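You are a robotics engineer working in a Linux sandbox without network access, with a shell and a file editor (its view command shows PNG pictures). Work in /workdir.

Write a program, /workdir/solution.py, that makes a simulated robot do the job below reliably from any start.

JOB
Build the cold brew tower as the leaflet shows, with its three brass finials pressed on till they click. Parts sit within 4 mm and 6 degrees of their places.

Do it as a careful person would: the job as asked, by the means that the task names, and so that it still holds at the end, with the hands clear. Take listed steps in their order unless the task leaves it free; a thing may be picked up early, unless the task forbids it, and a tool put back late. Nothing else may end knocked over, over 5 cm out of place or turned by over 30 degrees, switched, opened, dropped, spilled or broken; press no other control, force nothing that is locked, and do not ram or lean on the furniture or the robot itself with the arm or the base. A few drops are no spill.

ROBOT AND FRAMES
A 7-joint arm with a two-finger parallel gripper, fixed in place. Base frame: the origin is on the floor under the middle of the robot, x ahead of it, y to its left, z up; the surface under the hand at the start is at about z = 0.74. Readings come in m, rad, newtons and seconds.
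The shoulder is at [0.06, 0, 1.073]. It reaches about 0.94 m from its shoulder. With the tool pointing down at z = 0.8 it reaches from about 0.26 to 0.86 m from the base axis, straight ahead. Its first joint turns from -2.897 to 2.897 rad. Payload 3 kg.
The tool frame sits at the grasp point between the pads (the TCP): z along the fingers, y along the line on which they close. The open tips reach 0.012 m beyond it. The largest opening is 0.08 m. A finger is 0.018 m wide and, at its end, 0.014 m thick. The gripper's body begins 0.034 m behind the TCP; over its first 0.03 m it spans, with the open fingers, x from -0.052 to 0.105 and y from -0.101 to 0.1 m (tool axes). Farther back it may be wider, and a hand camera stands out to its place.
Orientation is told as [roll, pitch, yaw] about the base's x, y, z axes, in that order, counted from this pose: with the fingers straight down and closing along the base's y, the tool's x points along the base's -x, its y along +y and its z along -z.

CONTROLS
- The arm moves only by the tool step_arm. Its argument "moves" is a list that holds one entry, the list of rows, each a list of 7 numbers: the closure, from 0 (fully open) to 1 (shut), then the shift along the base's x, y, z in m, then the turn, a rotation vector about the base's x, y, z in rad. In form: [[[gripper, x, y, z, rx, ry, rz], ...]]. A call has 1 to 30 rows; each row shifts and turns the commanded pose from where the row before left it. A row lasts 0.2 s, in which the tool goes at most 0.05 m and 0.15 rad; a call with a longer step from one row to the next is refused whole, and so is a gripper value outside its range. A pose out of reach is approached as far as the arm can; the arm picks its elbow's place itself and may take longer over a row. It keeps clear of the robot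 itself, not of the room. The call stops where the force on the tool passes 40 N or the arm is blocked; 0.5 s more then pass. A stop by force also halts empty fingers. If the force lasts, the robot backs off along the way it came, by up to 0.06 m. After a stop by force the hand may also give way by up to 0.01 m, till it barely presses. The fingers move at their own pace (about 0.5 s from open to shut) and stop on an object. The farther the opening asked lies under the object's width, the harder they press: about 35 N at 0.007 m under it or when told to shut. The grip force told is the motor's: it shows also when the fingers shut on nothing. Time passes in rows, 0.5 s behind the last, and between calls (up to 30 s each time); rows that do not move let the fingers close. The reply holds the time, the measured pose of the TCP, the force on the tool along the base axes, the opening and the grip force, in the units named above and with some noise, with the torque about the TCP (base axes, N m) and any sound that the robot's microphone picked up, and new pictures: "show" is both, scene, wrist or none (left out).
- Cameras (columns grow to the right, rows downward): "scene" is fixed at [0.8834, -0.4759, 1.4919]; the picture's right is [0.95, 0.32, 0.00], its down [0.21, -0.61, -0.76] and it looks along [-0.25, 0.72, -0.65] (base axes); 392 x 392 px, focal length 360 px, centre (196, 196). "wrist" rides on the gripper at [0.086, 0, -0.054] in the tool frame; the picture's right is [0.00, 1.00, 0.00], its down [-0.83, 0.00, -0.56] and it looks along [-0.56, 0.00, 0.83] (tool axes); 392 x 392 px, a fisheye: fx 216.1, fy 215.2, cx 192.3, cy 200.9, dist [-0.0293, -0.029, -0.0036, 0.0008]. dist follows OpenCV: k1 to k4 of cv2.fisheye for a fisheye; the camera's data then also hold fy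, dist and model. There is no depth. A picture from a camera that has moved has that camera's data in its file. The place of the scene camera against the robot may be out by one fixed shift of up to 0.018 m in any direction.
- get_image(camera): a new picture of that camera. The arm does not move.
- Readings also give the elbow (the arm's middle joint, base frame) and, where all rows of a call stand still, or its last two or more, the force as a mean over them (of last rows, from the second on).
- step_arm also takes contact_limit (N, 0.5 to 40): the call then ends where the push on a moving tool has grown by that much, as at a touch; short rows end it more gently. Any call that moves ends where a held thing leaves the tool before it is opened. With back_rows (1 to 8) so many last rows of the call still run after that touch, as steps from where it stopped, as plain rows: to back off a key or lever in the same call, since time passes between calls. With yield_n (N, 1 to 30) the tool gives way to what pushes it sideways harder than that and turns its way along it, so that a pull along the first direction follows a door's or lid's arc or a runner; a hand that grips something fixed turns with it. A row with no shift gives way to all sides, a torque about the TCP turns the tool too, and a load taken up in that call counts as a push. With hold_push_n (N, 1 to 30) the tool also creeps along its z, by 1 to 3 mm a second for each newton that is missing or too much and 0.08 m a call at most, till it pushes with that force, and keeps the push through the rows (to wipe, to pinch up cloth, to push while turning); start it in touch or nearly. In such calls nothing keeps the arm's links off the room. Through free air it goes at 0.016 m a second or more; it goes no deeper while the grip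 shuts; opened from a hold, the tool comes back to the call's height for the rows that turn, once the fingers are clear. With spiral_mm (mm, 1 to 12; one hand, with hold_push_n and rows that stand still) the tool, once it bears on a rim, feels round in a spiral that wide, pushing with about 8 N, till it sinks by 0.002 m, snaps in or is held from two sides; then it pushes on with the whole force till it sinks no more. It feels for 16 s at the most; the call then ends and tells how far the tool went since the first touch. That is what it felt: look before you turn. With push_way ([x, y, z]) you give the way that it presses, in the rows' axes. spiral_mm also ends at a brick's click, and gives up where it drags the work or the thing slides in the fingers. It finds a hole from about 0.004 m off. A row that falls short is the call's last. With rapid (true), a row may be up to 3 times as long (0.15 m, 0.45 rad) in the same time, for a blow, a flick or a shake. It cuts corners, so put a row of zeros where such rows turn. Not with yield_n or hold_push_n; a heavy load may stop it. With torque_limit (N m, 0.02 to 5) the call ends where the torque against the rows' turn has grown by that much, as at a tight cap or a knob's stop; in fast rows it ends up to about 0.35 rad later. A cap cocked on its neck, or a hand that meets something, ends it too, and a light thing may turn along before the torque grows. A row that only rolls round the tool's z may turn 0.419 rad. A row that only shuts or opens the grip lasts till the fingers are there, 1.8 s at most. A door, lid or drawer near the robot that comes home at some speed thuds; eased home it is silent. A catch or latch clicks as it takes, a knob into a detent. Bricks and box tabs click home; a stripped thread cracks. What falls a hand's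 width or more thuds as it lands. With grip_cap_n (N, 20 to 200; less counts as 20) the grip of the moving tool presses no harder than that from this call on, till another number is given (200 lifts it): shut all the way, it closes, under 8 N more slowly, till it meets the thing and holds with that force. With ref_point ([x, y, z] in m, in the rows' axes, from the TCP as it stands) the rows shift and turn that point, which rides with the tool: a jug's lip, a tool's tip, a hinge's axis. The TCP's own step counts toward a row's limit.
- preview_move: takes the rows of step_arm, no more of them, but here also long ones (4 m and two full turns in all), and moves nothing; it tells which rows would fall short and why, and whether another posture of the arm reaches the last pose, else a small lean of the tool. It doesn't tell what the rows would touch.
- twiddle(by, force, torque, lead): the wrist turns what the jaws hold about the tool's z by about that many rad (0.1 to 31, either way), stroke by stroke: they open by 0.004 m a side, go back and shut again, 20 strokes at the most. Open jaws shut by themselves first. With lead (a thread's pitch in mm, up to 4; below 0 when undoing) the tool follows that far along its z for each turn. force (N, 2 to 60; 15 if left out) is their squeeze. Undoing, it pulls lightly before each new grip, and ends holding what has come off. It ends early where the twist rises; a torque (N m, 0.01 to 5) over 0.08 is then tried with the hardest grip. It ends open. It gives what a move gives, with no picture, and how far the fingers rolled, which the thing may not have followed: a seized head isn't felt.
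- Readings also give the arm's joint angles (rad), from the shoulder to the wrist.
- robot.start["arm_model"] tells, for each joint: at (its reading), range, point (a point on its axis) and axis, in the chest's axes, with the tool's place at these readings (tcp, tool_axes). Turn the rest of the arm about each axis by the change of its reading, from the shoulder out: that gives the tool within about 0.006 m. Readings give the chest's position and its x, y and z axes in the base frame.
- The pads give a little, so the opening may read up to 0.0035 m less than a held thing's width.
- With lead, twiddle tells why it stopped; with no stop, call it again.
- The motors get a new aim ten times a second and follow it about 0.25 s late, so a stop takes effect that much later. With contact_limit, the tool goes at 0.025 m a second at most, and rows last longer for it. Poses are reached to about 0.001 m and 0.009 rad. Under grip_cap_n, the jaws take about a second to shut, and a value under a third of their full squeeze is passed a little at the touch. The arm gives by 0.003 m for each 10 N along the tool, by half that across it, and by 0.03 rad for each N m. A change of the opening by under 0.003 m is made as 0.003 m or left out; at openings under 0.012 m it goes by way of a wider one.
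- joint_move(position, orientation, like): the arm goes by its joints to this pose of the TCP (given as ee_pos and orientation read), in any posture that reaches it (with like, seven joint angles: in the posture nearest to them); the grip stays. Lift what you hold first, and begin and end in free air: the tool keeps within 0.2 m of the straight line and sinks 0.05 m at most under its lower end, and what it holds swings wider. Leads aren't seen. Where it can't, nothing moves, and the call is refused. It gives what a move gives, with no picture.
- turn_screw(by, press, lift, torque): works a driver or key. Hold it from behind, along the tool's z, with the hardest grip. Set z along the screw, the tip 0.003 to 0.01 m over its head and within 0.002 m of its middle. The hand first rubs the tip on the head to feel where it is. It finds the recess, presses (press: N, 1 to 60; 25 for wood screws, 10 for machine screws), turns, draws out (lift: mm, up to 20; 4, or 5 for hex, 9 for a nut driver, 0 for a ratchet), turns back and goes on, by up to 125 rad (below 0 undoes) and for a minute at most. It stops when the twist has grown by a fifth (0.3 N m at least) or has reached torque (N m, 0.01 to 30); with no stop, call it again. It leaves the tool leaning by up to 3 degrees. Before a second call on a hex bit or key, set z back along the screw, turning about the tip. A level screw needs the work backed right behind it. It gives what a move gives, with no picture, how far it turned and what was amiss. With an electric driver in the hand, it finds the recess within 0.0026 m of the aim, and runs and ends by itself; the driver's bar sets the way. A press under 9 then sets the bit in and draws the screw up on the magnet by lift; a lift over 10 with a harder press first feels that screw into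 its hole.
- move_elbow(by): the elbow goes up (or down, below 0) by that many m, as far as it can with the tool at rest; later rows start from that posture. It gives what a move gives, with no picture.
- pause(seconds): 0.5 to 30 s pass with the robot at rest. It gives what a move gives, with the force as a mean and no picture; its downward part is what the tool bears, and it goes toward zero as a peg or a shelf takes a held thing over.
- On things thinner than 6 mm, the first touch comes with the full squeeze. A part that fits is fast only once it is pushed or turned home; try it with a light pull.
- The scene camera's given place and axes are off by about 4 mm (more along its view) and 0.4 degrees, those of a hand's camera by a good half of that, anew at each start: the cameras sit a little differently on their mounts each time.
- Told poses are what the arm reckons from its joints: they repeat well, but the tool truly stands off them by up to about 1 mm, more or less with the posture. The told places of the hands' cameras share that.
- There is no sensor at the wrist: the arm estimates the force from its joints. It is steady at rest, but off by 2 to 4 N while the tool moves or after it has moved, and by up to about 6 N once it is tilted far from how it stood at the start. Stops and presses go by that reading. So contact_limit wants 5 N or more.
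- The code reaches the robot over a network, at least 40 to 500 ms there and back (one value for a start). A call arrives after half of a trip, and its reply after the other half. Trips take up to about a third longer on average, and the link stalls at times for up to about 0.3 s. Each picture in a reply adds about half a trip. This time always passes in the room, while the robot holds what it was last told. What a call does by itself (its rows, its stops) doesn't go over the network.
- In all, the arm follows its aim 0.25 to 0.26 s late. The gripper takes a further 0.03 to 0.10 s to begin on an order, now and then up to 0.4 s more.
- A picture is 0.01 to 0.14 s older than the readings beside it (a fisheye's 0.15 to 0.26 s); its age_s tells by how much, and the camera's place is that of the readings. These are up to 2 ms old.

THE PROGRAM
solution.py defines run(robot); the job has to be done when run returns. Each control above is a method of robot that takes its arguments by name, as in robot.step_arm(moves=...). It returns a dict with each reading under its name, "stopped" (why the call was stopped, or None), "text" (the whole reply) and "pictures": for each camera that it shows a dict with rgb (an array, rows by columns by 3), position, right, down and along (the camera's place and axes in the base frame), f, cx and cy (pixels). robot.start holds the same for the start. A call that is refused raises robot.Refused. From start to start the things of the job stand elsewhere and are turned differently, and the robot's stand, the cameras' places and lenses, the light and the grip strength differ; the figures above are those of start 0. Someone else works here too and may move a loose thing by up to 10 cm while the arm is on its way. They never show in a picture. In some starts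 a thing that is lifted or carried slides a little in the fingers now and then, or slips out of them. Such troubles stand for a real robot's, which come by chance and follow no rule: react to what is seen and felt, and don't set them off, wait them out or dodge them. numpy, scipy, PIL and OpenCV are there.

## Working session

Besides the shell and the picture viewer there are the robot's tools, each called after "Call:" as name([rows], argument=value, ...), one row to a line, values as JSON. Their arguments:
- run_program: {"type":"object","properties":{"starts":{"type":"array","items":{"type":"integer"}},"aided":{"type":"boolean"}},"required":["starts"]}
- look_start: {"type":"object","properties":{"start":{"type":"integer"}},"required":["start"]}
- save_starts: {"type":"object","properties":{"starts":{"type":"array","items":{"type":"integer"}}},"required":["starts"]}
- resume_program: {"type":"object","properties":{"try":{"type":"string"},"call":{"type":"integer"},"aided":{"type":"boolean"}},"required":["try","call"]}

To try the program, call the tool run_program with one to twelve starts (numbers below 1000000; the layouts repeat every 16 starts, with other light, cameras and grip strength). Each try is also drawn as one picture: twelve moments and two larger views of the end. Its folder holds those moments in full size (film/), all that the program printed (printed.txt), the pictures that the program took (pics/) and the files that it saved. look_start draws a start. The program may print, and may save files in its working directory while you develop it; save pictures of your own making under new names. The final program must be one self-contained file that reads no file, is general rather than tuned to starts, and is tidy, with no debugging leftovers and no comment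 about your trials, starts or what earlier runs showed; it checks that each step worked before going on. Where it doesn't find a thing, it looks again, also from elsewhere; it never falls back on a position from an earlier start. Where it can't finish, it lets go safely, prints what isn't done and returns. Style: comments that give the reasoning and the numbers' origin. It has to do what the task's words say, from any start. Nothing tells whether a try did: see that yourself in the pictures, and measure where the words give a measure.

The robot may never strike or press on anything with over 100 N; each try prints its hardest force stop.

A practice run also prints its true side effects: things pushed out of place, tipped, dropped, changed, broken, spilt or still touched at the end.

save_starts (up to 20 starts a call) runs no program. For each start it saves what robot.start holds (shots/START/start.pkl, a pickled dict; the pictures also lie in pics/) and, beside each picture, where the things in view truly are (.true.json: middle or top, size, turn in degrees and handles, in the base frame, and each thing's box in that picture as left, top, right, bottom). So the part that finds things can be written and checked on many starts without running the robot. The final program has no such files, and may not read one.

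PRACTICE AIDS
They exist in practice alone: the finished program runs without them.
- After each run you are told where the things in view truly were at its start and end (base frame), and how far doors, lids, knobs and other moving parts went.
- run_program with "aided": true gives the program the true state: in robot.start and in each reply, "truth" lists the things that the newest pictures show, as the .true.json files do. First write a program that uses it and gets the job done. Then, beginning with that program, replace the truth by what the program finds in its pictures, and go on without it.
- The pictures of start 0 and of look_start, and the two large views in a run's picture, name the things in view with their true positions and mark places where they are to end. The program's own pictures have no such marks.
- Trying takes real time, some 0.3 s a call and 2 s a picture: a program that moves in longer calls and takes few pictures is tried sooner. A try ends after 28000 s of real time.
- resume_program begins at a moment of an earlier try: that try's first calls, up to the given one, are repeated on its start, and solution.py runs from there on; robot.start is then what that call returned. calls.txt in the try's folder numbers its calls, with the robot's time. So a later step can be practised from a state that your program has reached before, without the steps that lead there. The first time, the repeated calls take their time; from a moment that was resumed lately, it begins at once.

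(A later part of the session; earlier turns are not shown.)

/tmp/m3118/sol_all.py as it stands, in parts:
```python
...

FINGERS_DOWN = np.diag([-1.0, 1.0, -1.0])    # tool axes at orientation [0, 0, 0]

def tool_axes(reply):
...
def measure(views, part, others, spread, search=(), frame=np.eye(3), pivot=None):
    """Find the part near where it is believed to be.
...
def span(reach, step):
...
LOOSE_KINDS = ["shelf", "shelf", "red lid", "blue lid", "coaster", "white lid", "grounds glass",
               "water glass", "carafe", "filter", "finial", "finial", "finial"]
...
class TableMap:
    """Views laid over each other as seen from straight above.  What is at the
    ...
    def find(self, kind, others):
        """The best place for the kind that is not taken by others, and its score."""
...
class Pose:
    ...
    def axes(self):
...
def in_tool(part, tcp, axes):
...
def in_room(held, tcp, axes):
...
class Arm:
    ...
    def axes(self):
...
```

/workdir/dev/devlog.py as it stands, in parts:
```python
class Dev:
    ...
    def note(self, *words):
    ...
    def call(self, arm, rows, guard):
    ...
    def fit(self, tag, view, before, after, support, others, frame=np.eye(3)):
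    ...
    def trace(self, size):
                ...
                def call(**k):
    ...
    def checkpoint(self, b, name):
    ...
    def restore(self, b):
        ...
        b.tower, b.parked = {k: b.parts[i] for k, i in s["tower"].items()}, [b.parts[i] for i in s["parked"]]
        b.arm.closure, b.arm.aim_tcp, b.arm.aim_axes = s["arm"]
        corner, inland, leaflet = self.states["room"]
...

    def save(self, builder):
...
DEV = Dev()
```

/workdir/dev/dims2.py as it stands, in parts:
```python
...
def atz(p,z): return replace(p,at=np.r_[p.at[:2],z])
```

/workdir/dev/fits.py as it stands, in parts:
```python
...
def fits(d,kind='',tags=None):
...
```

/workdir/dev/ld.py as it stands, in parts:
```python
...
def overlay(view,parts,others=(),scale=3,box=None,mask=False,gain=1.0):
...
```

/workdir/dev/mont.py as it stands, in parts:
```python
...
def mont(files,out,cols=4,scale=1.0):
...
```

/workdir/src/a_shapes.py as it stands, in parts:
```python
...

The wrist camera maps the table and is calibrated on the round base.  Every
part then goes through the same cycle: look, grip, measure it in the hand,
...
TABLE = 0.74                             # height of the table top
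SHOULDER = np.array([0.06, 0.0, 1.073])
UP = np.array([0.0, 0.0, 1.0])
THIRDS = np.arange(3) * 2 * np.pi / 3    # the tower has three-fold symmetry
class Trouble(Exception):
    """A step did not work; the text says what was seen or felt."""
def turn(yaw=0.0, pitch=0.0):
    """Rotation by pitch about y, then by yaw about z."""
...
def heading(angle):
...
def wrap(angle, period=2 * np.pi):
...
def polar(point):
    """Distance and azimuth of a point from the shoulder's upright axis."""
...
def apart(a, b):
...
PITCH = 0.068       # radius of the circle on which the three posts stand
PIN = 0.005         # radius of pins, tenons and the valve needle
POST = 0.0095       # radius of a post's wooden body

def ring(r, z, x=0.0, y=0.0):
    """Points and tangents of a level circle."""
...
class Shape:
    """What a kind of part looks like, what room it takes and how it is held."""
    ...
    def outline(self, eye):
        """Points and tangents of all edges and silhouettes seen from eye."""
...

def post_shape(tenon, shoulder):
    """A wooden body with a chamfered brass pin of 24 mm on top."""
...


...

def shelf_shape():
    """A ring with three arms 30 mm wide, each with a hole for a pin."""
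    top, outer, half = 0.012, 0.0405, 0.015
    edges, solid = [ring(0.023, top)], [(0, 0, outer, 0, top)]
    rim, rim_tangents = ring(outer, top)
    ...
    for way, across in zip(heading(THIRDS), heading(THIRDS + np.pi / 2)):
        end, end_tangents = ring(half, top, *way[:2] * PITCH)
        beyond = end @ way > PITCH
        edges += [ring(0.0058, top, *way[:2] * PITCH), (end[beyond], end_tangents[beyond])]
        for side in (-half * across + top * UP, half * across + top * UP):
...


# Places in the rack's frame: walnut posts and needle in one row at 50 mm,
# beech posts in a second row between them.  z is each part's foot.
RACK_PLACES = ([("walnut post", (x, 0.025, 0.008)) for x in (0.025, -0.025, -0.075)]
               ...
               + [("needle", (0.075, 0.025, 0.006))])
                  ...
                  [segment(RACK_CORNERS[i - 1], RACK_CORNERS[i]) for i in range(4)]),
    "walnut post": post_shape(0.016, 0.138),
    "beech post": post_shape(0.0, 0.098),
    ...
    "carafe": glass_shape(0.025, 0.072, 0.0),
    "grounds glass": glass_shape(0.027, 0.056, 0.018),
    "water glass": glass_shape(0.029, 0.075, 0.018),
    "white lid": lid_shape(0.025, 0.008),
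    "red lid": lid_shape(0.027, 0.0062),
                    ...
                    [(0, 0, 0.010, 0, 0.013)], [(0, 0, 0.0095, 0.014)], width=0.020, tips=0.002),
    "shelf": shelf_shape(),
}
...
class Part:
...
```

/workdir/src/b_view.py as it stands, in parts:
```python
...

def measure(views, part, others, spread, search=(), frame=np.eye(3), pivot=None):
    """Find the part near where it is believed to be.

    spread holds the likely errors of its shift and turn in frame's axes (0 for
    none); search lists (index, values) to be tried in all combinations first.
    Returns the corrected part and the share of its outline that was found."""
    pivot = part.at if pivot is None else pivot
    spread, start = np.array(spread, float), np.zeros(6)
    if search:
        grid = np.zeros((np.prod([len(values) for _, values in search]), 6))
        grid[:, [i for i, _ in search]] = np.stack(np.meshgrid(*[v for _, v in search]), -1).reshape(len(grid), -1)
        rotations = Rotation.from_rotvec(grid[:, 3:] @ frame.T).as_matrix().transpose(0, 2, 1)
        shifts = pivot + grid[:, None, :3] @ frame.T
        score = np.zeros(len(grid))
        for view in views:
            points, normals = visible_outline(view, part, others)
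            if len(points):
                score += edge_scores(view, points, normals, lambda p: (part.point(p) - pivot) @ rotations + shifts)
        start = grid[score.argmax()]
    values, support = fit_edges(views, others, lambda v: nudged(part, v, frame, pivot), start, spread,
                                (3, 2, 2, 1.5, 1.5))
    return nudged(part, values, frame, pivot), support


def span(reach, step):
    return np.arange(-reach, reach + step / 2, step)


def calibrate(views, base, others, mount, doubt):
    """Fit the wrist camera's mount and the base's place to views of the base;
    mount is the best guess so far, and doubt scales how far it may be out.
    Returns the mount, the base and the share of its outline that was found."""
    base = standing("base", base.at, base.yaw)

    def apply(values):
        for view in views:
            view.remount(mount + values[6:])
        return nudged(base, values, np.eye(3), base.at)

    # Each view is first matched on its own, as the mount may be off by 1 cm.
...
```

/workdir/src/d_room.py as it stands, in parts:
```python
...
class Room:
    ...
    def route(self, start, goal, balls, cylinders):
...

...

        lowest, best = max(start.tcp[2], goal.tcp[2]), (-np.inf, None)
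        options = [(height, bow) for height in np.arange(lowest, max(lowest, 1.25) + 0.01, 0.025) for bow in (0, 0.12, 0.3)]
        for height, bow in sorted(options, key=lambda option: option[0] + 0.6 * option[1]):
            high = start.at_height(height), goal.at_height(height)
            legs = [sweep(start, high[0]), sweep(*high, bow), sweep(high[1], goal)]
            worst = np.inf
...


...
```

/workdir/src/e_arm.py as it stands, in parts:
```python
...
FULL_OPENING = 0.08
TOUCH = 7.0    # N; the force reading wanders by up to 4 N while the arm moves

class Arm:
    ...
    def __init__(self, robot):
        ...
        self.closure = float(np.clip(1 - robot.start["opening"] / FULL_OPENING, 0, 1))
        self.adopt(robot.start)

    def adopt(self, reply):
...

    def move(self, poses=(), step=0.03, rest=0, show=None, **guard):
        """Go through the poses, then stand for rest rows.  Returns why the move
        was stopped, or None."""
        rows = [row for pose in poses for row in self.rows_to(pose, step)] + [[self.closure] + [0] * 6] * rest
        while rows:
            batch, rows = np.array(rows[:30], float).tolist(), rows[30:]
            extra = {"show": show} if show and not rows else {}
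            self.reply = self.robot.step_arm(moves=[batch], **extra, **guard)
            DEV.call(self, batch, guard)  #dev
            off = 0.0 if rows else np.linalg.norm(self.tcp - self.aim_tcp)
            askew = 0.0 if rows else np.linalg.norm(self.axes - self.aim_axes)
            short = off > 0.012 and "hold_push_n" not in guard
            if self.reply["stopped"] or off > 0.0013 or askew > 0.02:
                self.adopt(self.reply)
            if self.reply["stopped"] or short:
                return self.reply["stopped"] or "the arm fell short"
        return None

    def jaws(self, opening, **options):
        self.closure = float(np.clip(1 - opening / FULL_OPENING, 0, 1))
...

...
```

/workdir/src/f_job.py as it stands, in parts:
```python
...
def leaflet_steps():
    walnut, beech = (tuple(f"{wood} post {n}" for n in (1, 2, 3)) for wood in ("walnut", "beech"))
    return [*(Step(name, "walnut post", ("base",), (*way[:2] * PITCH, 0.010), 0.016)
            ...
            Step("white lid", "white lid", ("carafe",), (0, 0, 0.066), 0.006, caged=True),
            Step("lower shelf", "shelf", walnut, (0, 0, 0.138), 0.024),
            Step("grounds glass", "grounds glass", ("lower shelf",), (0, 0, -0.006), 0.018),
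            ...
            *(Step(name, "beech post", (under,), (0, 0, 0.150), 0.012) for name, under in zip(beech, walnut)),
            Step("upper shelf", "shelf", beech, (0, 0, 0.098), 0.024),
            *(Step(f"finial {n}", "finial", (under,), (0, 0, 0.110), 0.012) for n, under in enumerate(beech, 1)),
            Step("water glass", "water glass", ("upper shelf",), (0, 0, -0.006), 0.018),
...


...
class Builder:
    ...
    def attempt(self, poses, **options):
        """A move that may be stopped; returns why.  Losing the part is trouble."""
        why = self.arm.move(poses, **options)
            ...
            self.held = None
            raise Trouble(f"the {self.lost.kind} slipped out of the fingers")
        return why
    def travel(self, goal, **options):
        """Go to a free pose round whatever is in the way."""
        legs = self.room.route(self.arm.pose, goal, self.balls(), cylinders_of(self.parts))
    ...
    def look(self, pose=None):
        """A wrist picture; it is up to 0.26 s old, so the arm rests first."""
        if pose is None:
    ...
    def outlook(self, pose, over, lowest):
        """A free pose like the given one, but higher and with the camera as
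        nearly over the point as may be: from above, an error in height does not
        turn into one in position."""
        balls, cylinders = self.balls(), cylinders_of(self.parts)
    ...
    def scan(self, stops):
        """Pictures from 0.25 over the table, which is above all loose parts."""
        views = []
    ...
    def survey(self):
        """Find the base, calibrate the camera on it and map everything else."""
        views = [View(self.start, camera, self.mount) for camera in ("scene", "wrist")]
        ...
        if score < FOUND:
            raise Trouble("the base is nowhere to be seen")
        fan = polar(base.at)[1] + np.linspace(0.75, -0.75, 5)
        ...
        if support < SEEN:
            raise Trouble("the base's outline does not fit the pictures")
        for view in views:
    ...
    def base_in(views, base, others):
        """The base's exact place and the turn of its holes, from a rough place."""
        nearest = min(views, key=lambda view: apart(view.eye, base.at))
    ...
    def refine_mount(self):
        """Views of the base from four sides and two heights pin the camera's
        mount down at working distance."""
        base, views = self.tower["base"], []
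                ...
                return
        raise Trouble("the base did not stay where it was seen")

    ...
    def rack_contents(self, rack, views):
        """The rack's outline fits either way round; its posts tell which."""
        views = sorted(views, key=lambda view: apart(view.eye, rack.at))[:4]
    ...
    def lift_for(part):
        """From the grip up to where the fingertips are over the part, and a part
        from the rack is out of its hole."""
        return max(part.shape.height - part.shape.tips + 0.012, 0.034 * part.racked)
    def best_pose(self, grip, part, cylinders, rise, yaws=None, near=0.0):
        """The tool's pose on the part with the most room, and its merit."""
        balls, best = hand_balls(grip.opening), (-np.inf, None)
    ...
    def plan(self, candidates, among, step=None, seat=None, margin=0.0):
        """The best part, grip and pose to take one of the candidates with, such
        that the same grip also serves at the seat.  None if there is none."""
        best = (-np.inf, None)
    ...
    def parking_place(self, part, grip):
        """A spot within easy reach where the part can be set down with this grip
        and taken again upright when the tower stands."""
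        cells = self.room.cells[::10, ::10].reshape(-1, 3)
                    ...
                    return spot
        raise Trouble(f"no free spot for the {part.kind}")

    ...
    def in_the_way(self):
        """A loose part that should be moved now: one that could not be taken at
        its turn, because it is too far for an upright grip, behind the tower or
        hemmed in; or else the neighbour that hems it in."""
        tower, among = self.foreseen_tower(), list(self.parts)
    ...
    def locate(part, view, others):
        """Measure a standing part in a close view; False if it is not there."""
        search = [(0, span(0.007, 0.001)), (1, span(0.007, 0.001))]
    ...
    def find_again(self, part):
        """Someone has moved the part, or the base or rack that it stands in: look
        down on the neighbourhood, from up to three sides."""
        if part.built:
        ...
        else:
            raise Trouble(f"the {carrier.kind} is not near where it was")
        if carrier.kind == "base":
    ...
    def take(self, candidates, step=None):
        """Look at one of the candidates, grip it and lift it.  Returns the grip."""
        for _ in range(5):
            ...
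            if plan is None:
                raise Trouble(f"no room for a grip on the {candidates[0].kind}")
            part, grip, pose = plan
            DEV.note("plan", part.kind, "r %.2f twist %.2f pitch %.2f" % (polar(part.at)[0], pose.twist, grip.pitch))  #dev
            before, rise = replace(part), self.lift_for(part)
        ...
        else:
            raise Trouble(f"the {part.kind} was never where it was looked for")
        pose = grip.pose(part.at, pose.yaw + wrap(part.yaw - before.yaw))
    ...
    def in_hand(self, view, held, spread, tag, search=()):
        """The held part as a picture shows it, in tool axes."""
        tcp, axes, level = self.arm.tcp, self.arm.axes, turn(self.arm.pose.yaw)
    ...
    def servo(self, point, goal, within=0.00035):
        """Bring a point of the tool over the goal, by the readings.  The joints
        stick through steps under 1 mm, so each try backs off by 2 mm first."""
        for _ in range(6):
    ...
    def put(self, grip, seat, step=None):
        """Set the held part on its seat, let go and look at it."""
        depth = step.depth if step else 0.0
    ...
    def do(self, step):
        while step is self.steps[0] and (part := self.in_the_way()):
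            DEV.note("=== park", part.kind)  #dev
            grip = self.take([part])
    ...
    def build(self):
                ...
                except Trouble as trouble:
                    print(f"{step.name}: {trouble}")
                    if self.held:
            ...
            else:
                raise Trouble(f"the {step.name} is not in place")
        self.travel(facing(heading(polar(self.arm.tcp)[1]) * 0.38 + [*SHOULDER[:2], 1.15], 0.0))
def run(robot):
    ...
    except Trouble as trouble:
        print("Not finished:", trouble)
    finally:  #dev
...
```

View /tmp/f.png

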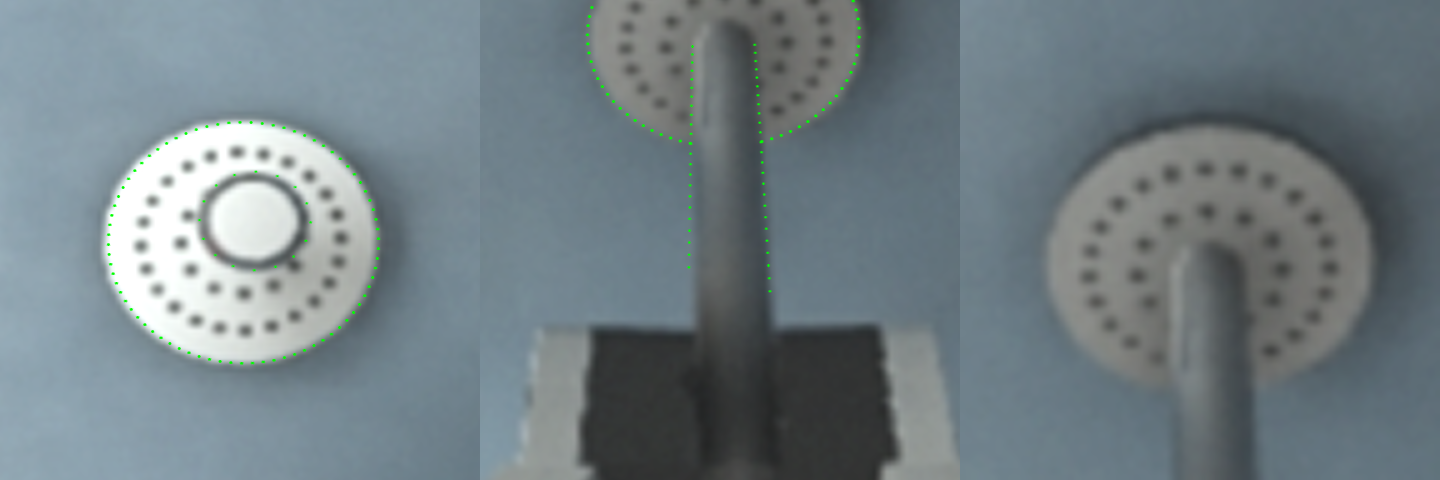

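```bash
cd /workdir && python3 - <<'EOF'
p='src/a_shapes.py'; s=open(p).read()
s=s.replace("PIN = 0.005         #","PIN = 0.0049        #").replace("POST = 0.0095       #","POST = 0.0094       #")
old=s[s.index("def post_shape"):s.index("def shelf_shape")]
new='''def post_shape(tenon, sleeve, shoulder, top):
    """A wooden body with a tenon or a brass sleeve below and a chamfered pin on top."""
    body, pin = (0, 0, POST, tenon, shoulder), (0, 0, PIN, shoulder, top - 0.0015)
    rings = {(POST, tenon), (POST, sleeve), (POST, shoulder), (PIN, shoulder), (PIN, top - 0.0015), (0.0034, top)}
    return Shape(top, [body, pin, (0, 0, PIN, 0, tenon), (0, 0, 0.0034, shoulder, top)],
                 [ring(*size) for size in sorted(rings)], [body, pin], width=2 * POST, tips=shoulder - 0.018)


def lid_shape(r, hole):
    """A flange of 9 mm on a plug; the fingertips stay just over the flange's edge."""
    flange = (0, 0, r, 0.007, 0.016)
    return Shape(0.016, [flange, (0, 0, r - 0.004, 0, 0.007)],
                 [ring(r, 0.016), ring(r, 0.007), ring(hole, 0.016)], [flange], width=2 * r, tips=0.0075)


def glass_shape(r, height, band, foot):
    """A glass with walls of 3 mm and a coloured band, maybe on a narrower foot."""
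    return Shape(height, [(0, 0, r, foot, height), (0, 0, 0.022, 0, foot)],
                 [ring(r, band - 0.0022), ring(r, band + 0.0022), ring(r, height), ring(r - 0.003, height)],
                 [(0, 0, r, foot, height)], width=2 * r, tips=height - 0.022, clear=True)


'''
s=s.replace(old,new)
s=s.replace("[ring(0.023, top)]","[ring(0.0235, top)]").replace("ring(0.0058, top,","ring(0.006, top,").replace("end, end_tangents = ring(half, top, *way[:2] * PITCH)","end, end_tangents = ring(half, top, *way[:2] * (PITCH - 0.0006))")
old=s[s.index('    "walnut post": post_shape'):s.index('    "shelf": shelf_shape')]
new='''    "walnut post": post_shape(0.016, 0.016, 0.136, 0.162),
    "beech post": post_shape(0.0, 0.015, 0.100, 0.122),
    "needle": Shape(0.105, [(0, 0, PIN, 0, 0.105)], [ring(PIN, 0.105), ring(PIN, 0.0)],
                    [(0, 0, PIN, 0, 0.105)], width=2 * PIN, tips=0.083),
    "coaster": Shape(0.016, [(0, 0, 0.0289, 0, 0.016)],
                     [ring(0.0289, 0.016), ring(0.026, 0.016), ring(0.0289, 0.0013)],
                     [(0, 0, 0.0289, 0.001, 0.016)], width=0.058, tips=0.006),
    "carafe": glass_shape(0.025, 0.072, 0.058, 0.0),
    "grounds glass": glass_shape(0.027, 0.056, 0.046, 0.02),
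    "water glass": glass_shape(0.029, 0.075, 0.065, 0.02),
    "white lid": lid_shape(0.025, 0.0079),
    "red lid": lid_shape(0.027, 0.0064),
    "blue lid": lid_shape(0.029, 0.0064),
    "filter": Shape(0.080, [(0, 0, 0.0185, 0, 0.0048), (0, 0, 0.004, 0, 0.080)],
                    [ring(0.0185, 0.0048), ring(0.004, 0.0048), ring(0.0038, 0.080)], [(0, 0, 0.004, 0.005, 0.079)],
                    width=0.008, tips=0.058),
    "finial": Shape(0.024, [(0, 0, 0.0098, 0, 0.012), (0, 0, 0.0067, 0, 0.0205), (0, 0, 0.002, 0, 0.023)],
                    [ring(0.0098, 0.0), ring(0.0098, 0.012)], [(0, 0, 0.0098, 0, 0.012)], [(0, 0, 0.0095, 0.0138)],
                    width=0.0196, tips=0.002),
'''
s=s.replace(old,new); open(p,'w').write(s)
EOF
cat > /tmp/d.py <<'EOF'
import sys; sys.path.insert(0,'dev')
from dims2 import *
F=fits('runs/018_start24')+fits('runs/019_start24')
Z={'coaster':.762,'carafe':.774,'white lid':.84,'grounds glass':.878,'filter':.883,'red lid':.928}
def fixz(p):
    if p.at[2]<.755 or apart(p.at,(.657,.294))>.1: return p
    if p.kind in Z: return atz(p,Z[p.kind])
    if p.kind=='shelf': return atz(p,.886 if p.at[2]<.9 else .998)
    if p.kind=='beech post': return atz(p,.898)
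    return p
def show(tag,a,b,s,fr):
    rot=Rotation.from_matrix(b.axes@a.axes.T).as_rotvec()@fr
    return '%s %.2f [%.1f %.1f %.1f|%.0f]'%(tag,s,*((b.at-a.at)@fr*1e3),rot[1]*1e3)
line='';top={}
for f in F:
    r=f['reply']; tcp=np.array(r['ee_pos']); ax=tool_axes(r); fr=turn(r['orientation'][2]); v=f['view']
    if f['tag']=='ref':
        print(line); p,s=measure([v],f['before'],f['others'],(0.002, 0.002, 0.0005, 0, 0.01, 0),(),fr,tcp); ref=in_tool(p,tcp,ax); ref.at[1]=0; line=p.kind+': '+show('ref',f['before'],p,s,fr); top={}
    elif f['tag'] in('hand0','hand','touch'):
        p0=in_room(ref,tcp,ax); p,s=measure([v],p0,f['others'],(0.002, 0.0005, 0.003, 0, 0.05, 0),[(0, span(0.003, 0.001)), (2, span(0.007, 0.001) - 0.005), (4, span(0.1, 0.02))],fr,tcp)
        s0=measure([v],p0,f['others'],(0.0003,0.0003,0.0003,0,0.002,0),(),fr,tcp)[1]
        line+='  '+show(f['tag'],p0,p,s,fr)+'%.2f'%s0
print(line)
print()
for f in F:
    r=f['reply']; fr=turn(r['orientation'][2]); v=f['view']; sr=[(0, span(0.003, 0.001)), (1, span(0.003, 0.001))]
    if f['tag']=='aim': top={'v':v,'t':r['clock']}
    if f['tag']=='hover' and r['clock']-top['t']<15:
        h=fixz(f['before']); o=[fixz(p) if i<len(f['others'])-1 else p for i,p in enumerate(f['others'])]; sp=(.003,.003,.0006,0,0,.02*(h.kind in('base','shelf')))
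        print(h.kind,*[show(t,h,*measure(V,h,o[:-1] if t=='top' else o,sp,sr),fr) for t,V in (('top',[top['v']]),('hover',[v]),('both',[top['v'],v]))])
EOF
python3 /tmp/d.py
```

```text
walnut post: ref 0.62 [-0.5 0.3 0.3|2]  hand0 0.68 [-0.0 -0.1 -0.1|2]0.68  hand 0.62 [0.3 0.3 0.4|-5]0.59  touch 0.56 [-0.1 0.3 0.4|-0]0.54
walnut post: ref 0.64 [-0.2 -0.2 0.1|1]  hand0 0.72 [-0.2 -0.3 0.2|-1]0.73  hand 0.49 [-1.3 -0.1 0.3|8]0.47  touch 0.47 [-0.1 -0.2 0.1|-2]0.47
walnut post: ref 0.71 [-0.2 -0.5 0.2|4]  hand0 0.74 [0.6 -0.1 -1.1|-4]0.60  hand 0.44 [2.3 -0.1 2.8|-20]0.39  touch 0.48 [-6.8 0.1 1.9|43]0.44
coaster: ref 0.62 [0.1 0.3 -0.0|1]  hand0 0.74 [0.0 0.1 -0.0|-3]0.74  hand 0.77 [-0.1 0.2 0.7|-10]0.65  touch 0.73 [-0.4 -0.2 0.4|-9]0.65
carafe: ref 0.63 [0.1 0.1 0.6|-1]  hand0 0.72 [-0.2 -0.1 0.2|2]0.73  hand 0.66 [-0.9 -0.3 0.5|7]0.65  touch 0.70 [-0.7 -0.2 0.3|5]0.70
white lid: ref 0.88 [0.3 0.7 0.1|-7]  hand0 0.87 [0.4 0.2 0.0|0]0.87  hand 0.83 [0.3 0.0 0.2|-4]0.84  touch 0.81 [0.2 0.2 0.2|-3]0.81
shelf: ref 0.73 [-0.0 0.1 0.6|-1]  hand 0.75 [0.6 0.7 -0.1|0]0.71  touch 0.68 [0.4 0.7 -0.3|4]0.70
grounds glass: ref 0.76 [0.4 0.4 0.8|-4]  hand0 0.73 [-0.0 0.1 0.0|3]0.73  hand 0.71 [0.1 0.5 0.2|4]0.71  touch 0.78 [-0.1 0.2 0.1|7]0.78
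filter: ref 0.86 [0.4 0.5 -0.0|-0]  hand0 0.69 [0.9 0.1 -0.1|-7]0.70  hand 0.73 [0.6 0.1 0.2|-7]0.74  touch 0.59 [0.7 0.3 -0.2|-8]0.57
red lid: ref 0.80 [0.1 0.5 -0.1|-3]  hand0 0.79 [0.9 -0.0 -0.4|-9]0.79  hand 0.79 [0.6 -0.2 -0.3|-8]0.79  touch 0.83 [0.5 -0.1 -0.1|-13]0.83
beech post: ref 0.53 [-1.5 -0.2 0.3|4]  hand0 0.67 [-0.3 -0.2 0.7|-11]0.67  hand 0.69 [-0.5 -0.4 0.3|-6]0.67  touch 0.72 [-0.4 -0.3 0.3|-2]0.72
beech post: ref 0.55 [-1.3 -0.3 0.3|4]  hand0 0.79 [-0.5 -0.6 0.4|-8]0.76  hand 0.68 [-0.4 -0.8 0.5|-6]0.69  touch 0.76 [-0.4 -0.6 0.2|-5]0.78
beech post: ref 0.60 [-0.7 -0.7 0.3|4]  hand0 0.78 [0.0 0.3 0.0|-2]0.79  hand 0.66 [-0.3 0.1 0.1|-1]0.66  touch 0.77 [-0.4 -0.0 0.4|-3]0.78
shelf: ref 0.69 [0.2 -0.5 0.5|-0]  hand 0.63 [1.2 0.2 -5.7|-92]0.14  touch 0.60 [0.2 0.4 -5.8|-95]0.12
finial: ref 0.50 [-0.6 0.4 -0.2|1]  hand0 0.63 [2.3 -0.0 -0.1|-42]0.47  hand 0.62 [2.1 -0.0 0.2|-60]0.48  touch 0.50 [0.4 -0.0 0.6|-38]0.40
finial: ref 0.42 [-0.3 0.1 -0.1|-0]  hand0 0.65 [2.4 -0.1 0.0|-46]0.43

base top 0.82 [0.0 0.0 0.0|-0] hover 0.82 [-0.2 0.1 -0.0|0] both 0.82 [-0.2 0.0 -0.1|0]
base top 0.79 [-0.0 0.0 0.1|0] hover 0.79 [0.1 -0.1 -0.3|0] both 0.79 [0.0 -0.1 -0.1|0]
base top 0.78 [0.0 0.0 -0.0|0] hover 0.67 [-0.0 -0.2 0.0|-0] both 0.70 [-0.0 -0.1 -0.0|-0]
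base top 0.77 [0.0 -0.0 -0.2|0] hover 0.76 [0.3 0.6 0.2|-0] both 0.77 [0.3 0.5 0.2|0]
coaster top 0.96 [0.0 0.0 -0.1|0] hover 0.64 [-0.1 0.2 0.2|0] both 0.79 [0.0 0.1 0.0|0]
carafe top 0.55 [-1.0 -0.6 -0.7|0] hover 0.65 [-1.3 -0.5 0.4|0] both 0.65 [-1.3 -0.5 0.4|0]
shelf top 0.77 [0.0 0.1 0.3|0] hover 0.59 [0.1 0.3 0.5|0] both 0.68 [0.1 0.1 0.4|0]
grounds glass top 0.61 [-0.7 -1.8 0.3|0] hover 0.38 [1.4 -1.3 -0.0|0] both 0.59 [-0.6 -1.8 0.5|0]
grounds glass top 0.42 [-0.2 1.6 -0.1|0] hover 0.60 [-1.6 -1.6 0.4|0] both 0.60 [-1.6 -1.6 0.4|0]
walnut post top 0.46 [-1.2 0.6 -0.0|0] hover 0.30 [-1.2 -0.5 -0.0|0] both 0.39 [-4.5 -0.5 -0.0|0]
walnut post top 0.43 [-0.4 -0.0 0.0|0] hover 0.25 [-1.0 -1.6 -0.0|0] both 0.25 [-1.0 -1.6 -0.0|0]
walnut post top 0.55 [0.5 0.1 0.0|0] hover 0.26 [0.9 1.2 0.0|0] both 0.26 [0.9 1.2 0.0|0]
beech post top 0.44 [-2.5 -0.2 -0.0|0] hover 0.62 [-2.1 -0.4 -0.0|0] both 0.57 [-2.4 -0.2 0.1|0]
```

```bash
cd /workdir && cat > /tmp/d.py <<'EOF'
import sys; sys.path.insert(0,'dev')
from dims2 import *
F=[f for f in fits('runs/019_start24') if f['after'].kind=='finial']; ims=[]
for f in F:
    r=f['reply']; tcp=np.array(r['ee_pos']); ax=tool_axes(r); fr=turn(r['orientation'][2]); v=f['view']
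    if f['tag']=='ref': ref=in_tool(f['before'],tcp,ax)
    if f['tag'] in('ref','hand0'):
        p0=in_room(ref,tcp,ax); ims.append(overlay(v,[p0],scale=6,box=60,gain=1.5,mask=True))
mont(ims,'/tmp/f.png',4)
EOF
python3 /tmp/d.py
```

```text
(no output)
```

View /tmp/f.png

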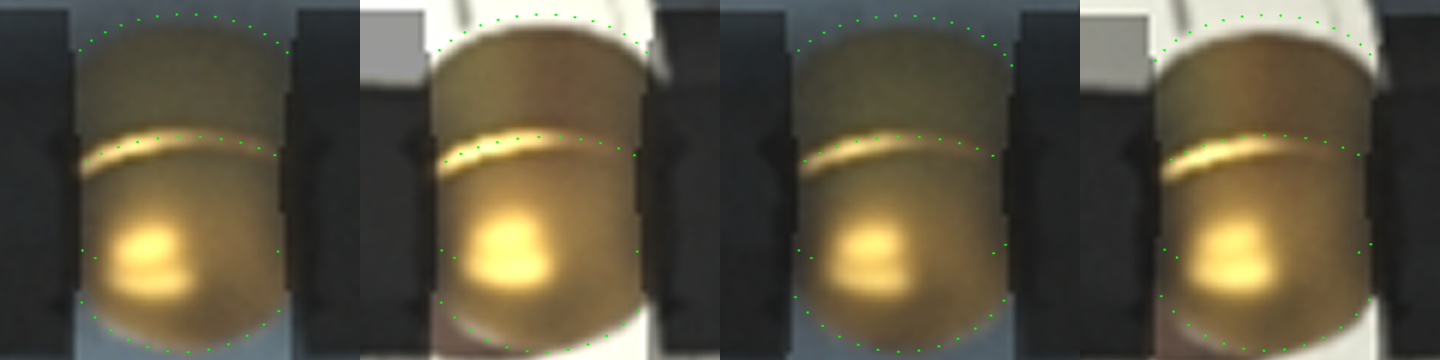

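```bash
cd /workdir && python3 - <<'EOF'
import pickle,numpy as np
m,log=pickle.load(open('runs/019_start24/log.pkl','rb'))
for e in log:
    if e[0]=='call' and 749<e[1]['clock']<762: r=e[1]; print(e[3][1:].round(4), r['text'].split('joints allow')[0].replace('\n','; '))
EOF
```

```text
[0. 0. 0. 0. 0. 0.] clock: 749.5; ee_pos: [0.726, 0.3171, 1.0235]; orientation: [0.002, -0.025, 0.441]; ft_force: [-0.6, -1.5, 26.8]; mean force: [-0.6, -1.46, 27.07]; wrist_torque: [0.04, 0.0, 0.04]; opening: 0.0183; finger_force: 30.1; joint angles: [0.606, 0.656, -0.232, 1.258, 0.152, 1.218, -0.072]; elbow: [0.282, 0.13, 1.2738]; 
[0. 0. 0. 0. 0. 0.] clock: 751.8; ee_pos: [0.7273, 0.3178, 1.024]; orientation: [0.002, -0.028, 0.443]; ft_force: [-1.2, -1.4, 0.5]; mean force: [-1.04, -1.4, 0.56]; wrist_torque: [0.06, 0.01, -0.06]; opening: 0.0302; finger_force: 0.1; joint angles: [0.604, 0.654, -0.23, 1.26, 0.15, 1.216, -0.072]; elbow: [0.2819, 0.13, 1.275]; 
[ 0.      0.      0.047  -0.0018 -0.0009 -0.    ] clock: 754.1; ee_pos: [0.7247, 0.3163, 1.053]; orientation: [-0.001, -0.009, 0.442]; ft_force: [-0.7, -0.9, 0.0]; wrist_torque: [-0.08, -0.14, -0.13]; opening: 0.0302; finger_force: 0.0; joint angles: [0.597, 0.646, -0.227, 1.194, 0.138, 1.307, -0.063]; elbow: [0.2811, 0.1282, 1.2769]; 
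[-0.1903 -0.0568 -0.2643 -0.0032  0.0084  0.0586] clock: 761.0; ee_pos: [0.5342, 0.2594, 0.7893]; orientation: [0.0, 0.003, 0.503]; ft_force: [-2.0, -0.4, -1.3]; mean force: [-2.11, -0.31, -1.42]; wrist_torque: [0.11, -0.09, 0.0]; opening: 0.0302; finger_force: 0.0; joint angles: [0.665, 0.494, -0.148, 2.231, 0.168, 0.429, -0.12]; elbow: [0.2419, 0.127, 1.312]; 
```

```bash
cd /workdir && cp -r src /tmp/src_v1 && python3 - <<'EOF'
p='src/a_shapes.py'; s=open(p).read()
s=s.replace("[ring(0.0098, 0.0), ring(0.0098, 0.012)], [(0, 0, 0.0098, 0, 0.012)]","[ring(0.0098, 0.0013)], [(0, 0, 0.0098, 0.001, 0.012)]")
open(p,'w').write(s)

p='src/b_view.py'; s=open(p).read()
old=s[s.index("def measure("):s.index("def span(")]
new='''def measure(views, part, others, spread, search=(), frame=np.eye(3), pivot=None):
    """Find the part near where it is believed to be.

    spread holds the likely errors of its shift and turn in frame's axes (0 for
    none); search lists (index, values) to be tried in all combinations first.
    Returns the corrected part and the share of its outline that was found."""
    pivot = part.at if pivot is None else pivot
    starts = [np.zeros(6)]
    if search:
        cells = np.indices([len(values) for _, values in search]).reshape(len(search), -1).T
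        grid = np.zeros((len(cells), 6))
        for column, (index, values) in enumerate(search):
            grid[:, index] = values[cells[:, column]]
        rotations = Rotation.from_rotvec(grid[:, 3:] @ frame.T).as_matrix().transpose(0, 2, 1)
        shifts = pivot + grid[:, None, :3] @ frame.T
        score = np.zeros(len(grid))
        for view in views:
            points, normals = visible_outline(view, part, others)
            if len(points):
                score += edge_scores(view, points, normals, lambda p: (part.point(p) - pivot) @ rotations + shifts)
        # Rings lie close together, so the three best distinct placings all get a fit.
        for _ in range(3):
            best = score.argmax()
            starts.append(grid[best])
            score[np.abs(cells - cells[best]).max(1) <= 1] = -1
    fits = [fit_edges(views, others, lambda v: nudged(part, v, frame, pivot), start, np.array(spread, float),
                      (3, 2, 2, 1.5, 1.5)) for start in starts]
    # A fit from the believed place wins a near tie.
    values, support = fits[np.argmax([fit[1] + 0.04 * (number == 0) for number, fit in enumerate(fits)])]
    return nudged(part, values, frame, pivot), support


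def in_sight(view, part, others):
    """The share of the part's outline that the view should show."""
    whole = part.shape.outline((view.eye - part.at) @ part.axes)[0]
    return len(visible_outline(view, part, others)[0]) / len(whole)


'''
s=s.replace(old,new); open(p,'w').write(s)

p='src/e_arm.py'; s=open(p).read()
old=s[s.index("    def move("):s.index("    def jaws(")]
new='''    def move(self, poses=(), step=0.03, rest=0, show=None, **guard):
        """Go through the poses, then stand for rest rows.  Returns why the move
        was stopped, or None."""
        rows = [row for pose in poses for row in self.rows_to(pose, step)] + [[self.closure] + [0] * 6] * rest
        while rows:
            batch, rows = np.array(rows[:30], float).tolist(), rows[30:]
            extra = {"show": show} if show and not rows else {}
            self.reply = self.robot.step_arm(moves=[batch], **extra, **guard)
            DEV.call(self, batch, guard)  #dev
            self.clicks += str(self.reply.get("heard", "")).count("click")
            if self.reply["stopped"]:
                self.adopt(self.reply)
                return self.reply["stopped"]
        # Free poses are reached to 1 mm and 0.009 rad; more means that a push has shifted the count.
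        if np.linalg.norm(self.tcp - self.aim_tcp) > 0.0013 or np.linalg.norm(self.axes - self.aim_axes) > 0.018:
            self.adopt(self.reply)
        return None

'''
s=s.replace(old,new)
s=s.replace("        self.adopt(robot.start)\n","        self.clicks = 0\n        self.adopt(robot.start)\n")
s=s.replace("TOUCH = 7.0 ","TOUCH = 6.0 ")
open(p,'w').write(s)

p='src/d_room.py'; s=open(p).read()
s=s.replace('''        lowest, best = max(start.tcp[2], goal.tcp[2]), (-np.inf, None)
''','''        lowest, best = max(start.tcp[2], goal.tcp[2]), (-np.inf, None)
        if apart(start.tcp, goal.tcp) > 0.11:
            # Loose parts may be moved unseen, so long ways lead over the tallest (0.08).
            lowest = max(lowest, TABLE + 0.095 - min((balls[:, :3] @ pose.axes[2]).min() for pose in (start, goal)))
''')
open(p,'w').write(s)
EOF
rm src/f_job.py
cat > src/f_plan.py <<'EOF'


# --------------------------------------------------------------------------
# The leaflet, and which part to take how.
# --------------------------------------------------------------------------

@dataclass
class Step:
    """One part to be set down.  Its gates are the heights of its foot over the
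    seat at which it has to be lined up before it goes lower."""
    name: str
    kind: str
    hosts: tuple           # names of the parts that it sits on
    spot: tuple            # where its foot goes, in a host's frame
    gates: tuple
    caged: bool = False    # the hand has to reach down between the walnut posts
    guide: str = None      # a part to aim by where the host itself shows badly
    threads: str = None    # a rod that goes through its hole at the first gate
    place: Part = None     # the seat, if that is not on the tower

    def seat(self, tower):
        if self.place:
            return self.place
        points = np.array([tower[name].point(self.spot) for name in self.hosts])
        middle, yaw = points.mean(0), tower["base"].yaw
        if len(points) == 3:
            yaw += np.mean(wrap(np.arctan2(*(points - middle)[:, 1::-1].T) - yaw, THIRDS[1]))
        return Part(self.kind, middle, turn(yaw), built=True)


def setting_down(place):
    """The step that stands a part on the table, or back into the rack."""
    return Step(f"{place.kind}, set aside", place.kind, (), (), (0.02 * place.racked,), place=place)


def leaflet_steps():
    """The leaflet's pictures 2 to 13.  Heights follow from the parts' sizes; the
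    first gate of a caged part is where the hand's body passes the pins."""
    walnut, beech = (tuple(f"{wood} post {n}" for n in (1, 2, 3)) for wood in ("walnut", "beech"))
    return [*(Step(name, "walnut post", ("base",), (*way[:2] * PITCH, 0.010), (0.016,))
              for name, way in zip(walnut, heading(THIRDS))),
            Step("coaster", "coaster", ("base",), (0, 0, 0.022), (0.097, 0.004), caged=True),
            Step("carafe", "carafe", ("coaster",), (0, 0, 0.012), (0.041, 0.004), caged=True),
            Step("white lid", "white lid", ("carafe",), (0, 0, 0.066), (0.018, 0.006), caged=True),
            Step("lower shelf", "shelf", walnut, (0, 0, 0.136), (0.026,)),
            Step("grounds glass", "grounds glass", ("lower shelf",), (0, 0, -0.008), (0.020,)),
            Step("filter", "filter", ("grounds glass",), (0, 0, 0.005), (0.051, 0.017)),
            Step("red lid", "red lid", ("grounds glass",), (0, 0, 0.050), (0.035, 0.006), threads="filter"),
            *(Step(name, "beech post", (under,), (0, 0, 0.148), (0.014,), guide="lower shelf")
              for name, under in zip(beech, walnut)),
            Step("upper shelf", "shelf", beech, (0, 0, 0.100), (0.022,)),
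            *(Step(f"finial {n}", "finial", (under,), (0, 0, 0.112), (0.010,), guide="upper shelf")
              for n, under in enumerate(beech, 1)),
            Step("water glass", "water glass", ("upper shelf",), (0, 0, -0.008), (0.020,)),
            Step("needle", "needle", ("water glass",), (0, 0, 0.005), (0.070, 0.015)),
            Step("blue lid", "blue lid", ("water glass",), (0, 0, 0.069), (0.041, 0.006), threads="needle")]


PITCHES = np.radians([0, 10, -10, 18, -18, 26, -26, 34, -34, 42, -42])
STEEP = np.radians(22)    # with more tilt than this the camera sees the seat badly
HOVER = 0.012             # a part is looked at this far over each gate


def loose(kind, parts):
    return [part for part in parts if part.kind == kind and not part.built]


def without(parts, *some):
    return [part for part in parts if part not in some]


def lift_for(part):
    """From the grip up to where the fingertips are over the part, and a part
    from the rack is out of its hole."""
    return max(part.shape.height - part.shape.tips + 0.012, 0.034 * part.racked)


class Planner:
    def __init__(self, room, steps):
        self.room, self.steps = room, steps

    def best_pose(self, grip, part, cylinders, rise, near=0.0):
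        """The tool's pose on the part with the most room, and its merit."""
        balls, best = hand_balls(grip.opening), (-np.inf, None)
        poses = [grip.pose(part.at, yaw) for yaw in grip.yaws(part)]
        for pose in sorted(poses, key=lambda pose: abs(pose.twist - near)):
            cost = 0.0004 * abs(pose.twist - near)
            if AMPLE - cost <= best[0]:
                break
            room = self.room.shaft(pose, rise, balls, cylinders)
            if room >= TIGHT and min(room, AMPLE) - cost > best[0]:
                best = min(room, AMPLE) - cost, pose
        return best

    def seat_pose(self, grip, step, seat, cylinders, near=0.0):
        if step.caged:
            # The hand fits only with its camera in a gap and its back to a post,
            # turned by 0.03 in favour of its thicker end.
            poses = [grip.pose(seat.at, yaw) for yaw in seat.yaw + THIRDS + 0.03]
            return AMPLE, min((pose for pose in poses if pose.possible()), key=lambda pose: abs(pose.twist - 0.3))
        # The fingertips are meant to come close over what the part sits on.
        merit, pose = self.best_pose(grip, replace(seat, at=seat.at + 0.008 * UP), cylinders, step.gates[0] + HOVER, near)
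        return merit, pose and pose.moved(-0.008 * UP)

    def plan(self, candidates, parts, step=None, seat=None, margin=0.0):
        """The best part, grip and pose to take one of the candidates with, such
        that the same grip also serves at the seat.  None if there is none."""
        best = (-np.inf, None)
        for part in candidates:
            cylinders = cylinders_of(without(parts, part)) + [0, 0, margin, 0, margin]
            if step and step.caged:
                grips = [Grip(part.kind, 0.0, behind=0.003)]
            else:
                grips = [Grip(part.kind, pitch, arm) for pitch in PITCHES
                         for arm in ((0, np.pi) if part.kind == "shelf" else (0,))]
            for grip in grips:
                # Upright grips hold best, and a shelf is best held under the camera.
                cost = 0.008 * abs(grip.pitch) + 0.001 * grip.arm
                if AMPLE - cost <= best[0]:
                    continue
                merit, pose = self.best_pose(grip, part, cylinders, lift_for(part))
                if pose and step:
                    merit = min(merit, self.seat_pose(grip, step, seat, cylinders)[0])
                if merit - cost > best[0]:
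                    best = merit - cost, (part, grip, pose)
        return best[1]

    def foreseen(self, tower):
        """The tower as it will stand in the end."""
        tower = dict(tower)
        for step in self.steps:
            if step.name not in tower:
                tower[step.name] = step.seat(tower)
        return tower

    def parking_place(self, part, grip, parts, tower):
        """A spot within easy reach where the part can be set down with this grip
        and taken again upright when the tower stands."""
        cells = self.room.cells[::10, ::10].reshape(-1, 3)
        now = cylinders_of(without(parts, part))
        later = np.vstack([now, cylinders_of(self.foreseen(tower).values())])
        gaps = (np.hypot(*(cells[:, None, :2] - later[:, :2]).T) - later[:, 2:3]).min(0)
        size = np.abs(np.array(part.shape.solid)[:, :3]).sum(1).max()
        room = np.min([gaps, self.room.from_edge(cells) - 0.02, self.room.from_leaflet(cells)], 0) - size
        reach = np.hypot(*(cells - SHOULDER)[:, :2].T)
        merit = np.minimum(room, 0.07) - 0.03 * np.hypot(*(cells - part.at)[:, :2].T)
        usable = np.flatnonzero((room > 0.015) & (reach > 0.38) & (reach < 0.74))
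        for index in usable[np.argsort(-merit[usable])][:150]:
            for yaw in (np.arange(4) * np.pi / 6 if part.kind == "shelf" else (0.0,)):
                spot = standing(part.kind, cells[index], yaw)
                if (self.best_pose(replace(grip, pitch=0.0), spot, later, 0.06)[0] > 0.008
                        and self.best_pose(grip, spot, now, 0.04)[0] > 0.008):
                    return spot
        raise Trouble(f"no free spot for the {part.kind}")

    def in_the_way(self, parts, tower, parked):
        """A loose part that should be moved now: one that could not be taken at
        its turn, because it is too far for an upright grip, behind the tower or
        hemmed in; or else the neighbour that hems it in."""
        seats, then = self.foreseen(tower), list(parts)
        for step in self.steps:
            if step.name in tower:
                continue
            candidates = loose(step.kind, then)
            plan = self.plan(candidates, then, step, seats[step.name], margin=0.002)
            movable = [part for part in then if part.kind in LOOSE_KINDS and not part.built and part not in parked]
            if plan and abs(plan[1].pitch) > STEEP and plan[0] in movable and self.plan([plan[0]], parts):
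                return plan[0]
            if plan is None:
                for part in (part for part in candidates if part in movable):
                    if self.plan([part], parts):
                        return part
                for part in sorted(movable, key=lambda part: apart(part.at, candidates[0].at))[:5]:
                    if part not in candidates and self.plan([part], parts) and self.plan(candidates, without(then, part)):
                        return part
            then = without(then, plan[0] if plan else candidates[0]) + [seats[step.name]]
        return None
EOF
cat > src/g_bench.py <<'EOF'


# --------------------------------------------------------------------------
# Moving about the table and keeping track of what stands on it.
# --------------------------------------------------------------------------

FOUND = 0.55    # map score from which a find is believed
SEEN = 0.3      # share of an outline that must lie on edges


class Bench:
    def __init__(self, robot):
        self.arm = Arm(robot)
        self.start = robot.start
        self.mount = np.zeros(7)
        self.room = None
        self.parts = []       # all that stands on the table or in the tower
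        self.tower = {}       # name -> part, for what is built
        self.held = None      # the part in the hand, in tool axes
        self.lost = None      # a part that has fallen and is yet to be found
        self.changed = True   # loose parts have moved since the last planning

    def besides(self, *parts):
        """All that could hide the given parts."""
        return without(self.parts, *parts) + ([self.held_part()] if self.held else [])

    def balls(self):
        return hand_balls(max(self.arm.opening, FULL_OPENING * (1 - self.arm.closure)), self.held)

    def held_part(self):
        return in_room(self.held, self.arm.tcp, self.arm.axes)

    def attempt(self, poses, **options):
        """A move that may be stopped; returns why.  Losing the part is trouble."""
        why = self.arm.move(poses, **options)
        if self.held and (self.arm.opening < 0.6 * self.held.shape.width or "left the tool" in (why or "")):
            self.lost = standing(self.held.kind, self.held_part().at)
            self.parts.append(self.lost)
            self.held = None
            raise Trouble(f"the {self.lost.kind} slipped out of the fingers")
        return why

    def go(self, poses, **options):
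        why = self.attempt(poses, **options)
        if why:
            raise Trouble(why)

    def travel(self, goal, **options):
        """Go to a free pose round whatever is in the way."""
        legs = self.room.route(self.arm.pose, goal, self.balls(), cylinders_of(self.parts))
        # A repeated pose makes a still row, which keeps the arm from cutting the corner.
        self.go([pose for leg in legs for pose in leg + leg[-1:]] or [goal], **options)

    def view(self):
        return View(self.arm.reply, "wrist", self.mount)

    def look(self, pose=None):
        """A wrist picture; it is up to 0.26 s old, so the arm rests first."""
        if pose is None:
            self.go([], rest=1, show="wrist")
        else:
            self.travel(pose, rest=2, show="wrist")
        return self.view()

    def outlook(self, pose, over, lowest):
        """A free pose like the given one, but higher and with the camera as
        nearly over the point as may be: from above, an error in height does not
        turn into one in position."""
        balls, cylinders = self.balls(), cylinders_of(self.parts)
        camera = pose.tcp + pose.axes @ [CAMERA_AHEAD, 0, -0.054]
        options = [(share, lift) for share in (1, 0.7, 0.4, 0) for lift in np.arange(0, 0.2, 0.015)]
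        for share, lift in sorted(options, key=lambda option: option[1] - 0.12 * option[0]):
            shift = share * (over - camera) * [1, 1, 0] if over is not None else 0
            found = pose.at_height(lowest + lift).moved(shift)
            if found.possible() and self.room.clearance(found, balls, cylinders) > 0.01:
                return found
        return pose.at_height(lowest + 0.1).within_reach()

    # ---- the survey ----

    def scan(self, stops):
        """Pictures from 0.25 over the table, which is above all loose parts."""
        views = []
        for r, azimuth, twist in stops:
            pose = facing(heading(azimuth) * r + [*SHOULDER[:2], TABLE + 0.25], twist)
            self.go(sweep(self.arm.pose, pose), rest=2, show="wrist")
            views.append(self.view())
        return views

    def survey(self):
        """Find the base, calibrate the camera on it and map everything else."""
        views = [View(self.start, camera, self.mount) for camera in ("scene", "wrist")]
        base, score = TableMap(views, SHOULDER, 0.9).find("base", [])
        if score < FOUND:
            views = self.scan((0.55, azimuth, 0) for azimuth in np.arange(1.8, -1.9, -0.6))
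            base, score = TableMap(views, SHOULDER, 0.9).find("base", [])
        if score < FOUND:
            raise Trouble("the base is nowhere to be seen")
        fan = polar(base.at)[1] + np.linspace(0.75, -0.75, 5)
        views = self.scan([(0.42, azimuth, 0) for azimuth in fan] + [(0.66, azimuth, 0) for azimuth in fan[::-1]]
                          + [(0.70, azimuth, np.pi) for azimuth in fan])

        base, _ = TableMap(views, base.at, 0.2).find("base", [])
        middle = base.point([[0, 0, 0.026]])
        near = [view for view in views if apart(view.eye, base.at) < 0.27 and view.shows(view.project(middle))[0]]
        self.mount, base, support = calibrate(near, self.base_in(near, base, []), [], self.mount, 1.0)
        DEV.note("calibrated", self.mount * 1e3, base.at, base.yaw, support)  #dev
        if support < SEEN:
            raise Trouble("the base's outline does not fit the pictures")
        for view in views:
            view.remount(self.mount)
        self.tower["base"] = base = replace(base, built=True)
        self.map_table(views, base)

    @staticmethod
    def base_in(views, base, others):
        """The base's exact place and the turn of its holes, from a rough place."""
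        nearest = min(views, key=lambda view: apart(view.eye, base.at))
        found, _ = measure([nearest], base, others, (0.01, 0.01, 0.005, 0, 0, 1),
                           [(0, span(0.012, 0.002)), (1, span(0.012, 0.002)), (5, span(np.pi / 3, 0.035))])
        return standing("base", found.at, found.yaw)

    def refine_mount(self):
        """Views of the base from four sides and two heights pin the camera's
        mount down at working distance."""
        base, views = self.tower["base"], []
        stops = [(np.pi, 0.2), (np.pi, 0.09), (np.pi / 2, 0.09), (0, 0.09), (-np.pi / 2, 0.09), (0, 0.2)]
        for _ in range(3 * len(stops)):
            twist, height = stops[len(views)]
            pose = facing(base.at, twist)
            views.append(self.look(self.outlook(pose.moved(0.05 * heading(pose.yaw)), None, TABLE + height)))
            if not self.locate(replace(base), views[-1], self.besides(base)):
                self.find_again(base)
                views = []
            if len(views) == len(stops):
                self.mount, found, support = calibrate(views, base, self.besides(base), self.mount, 0.5)
                DEV.note("calibrated", self.mount * 1e3, found.at, found.yaw, support)  #dev
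                base.at, base.axes = found.at, found.axes
                return
        raise Trouble("the base did not stay where it was seen")

    def map_table(self, views, base):
        table = TableMap(views, base.at, 0.6)
        leaflet, score = table.find("leaflet", [])
        self.room = Room(table, leaflet if score > 0.4 else None)
        self.parts = [base]
        for kind in ["rack"] + LOOSE_KINDS:
            part, score = table.find(kind, self.parts)
            DEV.note("found", kind, part.at, round(score, 2))  #dev
            self.parts.append(part)
            if kind == "rack":
                self.parts += self.rack_contents(part, views)

    def rack_contents(self, rack, views):
        """The rack's outline fits either way round; its posts tell which."""
        views = sorted(views, key=lambda view: apart(view.eye, rack.at))[:4]
        found, _ = measure(views, rack, [], (0.005, 0.005, 0, 0, 0, 0.05),
                           [(0, span(0.008, 0.002)), (1, span(0.008, 0.002)), (5, span(0.08, 0.02))])
        rack.at, rack.axes = found.at, found.axes
        best = (-1, [])
        for flip in (1, -1):
            posts = [standing(kind, rack.point(np.multiply(spot, (flip, flip, 1))), z=TABLE + spot[2])
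                     for kind, spot in RACK_PLACES]
            support = np.mean([measure(views, post, [rack], (0.001, 0.001, 0, 0, 0, 0))[1] for post in posts])
            DEV.note("rack", flip, support)  #dev
            best = max(best, (support, posts), key=lambda b: b[0])
        return best[1]

    # ---- keeping track ----

    @staticmethod
    def locate(part, view, others, tag="locate"):
        """Measure a standing part in a close view; False if it is not there."""
        search = [(0, span(0.007, 0.001)), (1, span(0.007, 0.001))]
        spread = [0.004, 0.004, 0.0006, 0, 0, 0]
        if part.kind in ("shelf", "base"):
            search, spread[5] = search + [(5, span(0.06, 0.03))], 0.05
        found, support = measure([view], part, others, spread, search)
        DEV.fit(tag, view, part, found, support, others)  #dev
        if support >= SEEN:
            part.at, part.axes = np.r_[found.at[:2], part.at[2]], found.axes
        return support >= SEEN

    def check_neighbours(self, part, view):
        """Make sure that the loose parts round this one are still where they were,
        as the hand is about to pass close by them.  True if they are."""
        for other in without(self.parts, part):
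            if other.kind in LOOSE_KINDS and not other.built and apart(other.at, part.at) < 0.2 \
                    and in_sight(view, other, self.besides(other)) > 0.45 \
                    and not self.locate(replace(other), view, self.besides(other), "beside"):
                before = other.at
                self.find_again(other)
                if apart(before, other.at) > 0.005:
                    return False
        return True

    def find_again(self, part):
        """Someone has moved the part, or the base or rack that it stands in: look
        down on the neighbourhood, from up to three sides."""
        if part.built:
            group = list(self.tower.values())
        elif part.racked:
            group = loose("rack", self.parts) + [other for other in self.parts if other.racked]
        else:
            group = [part]
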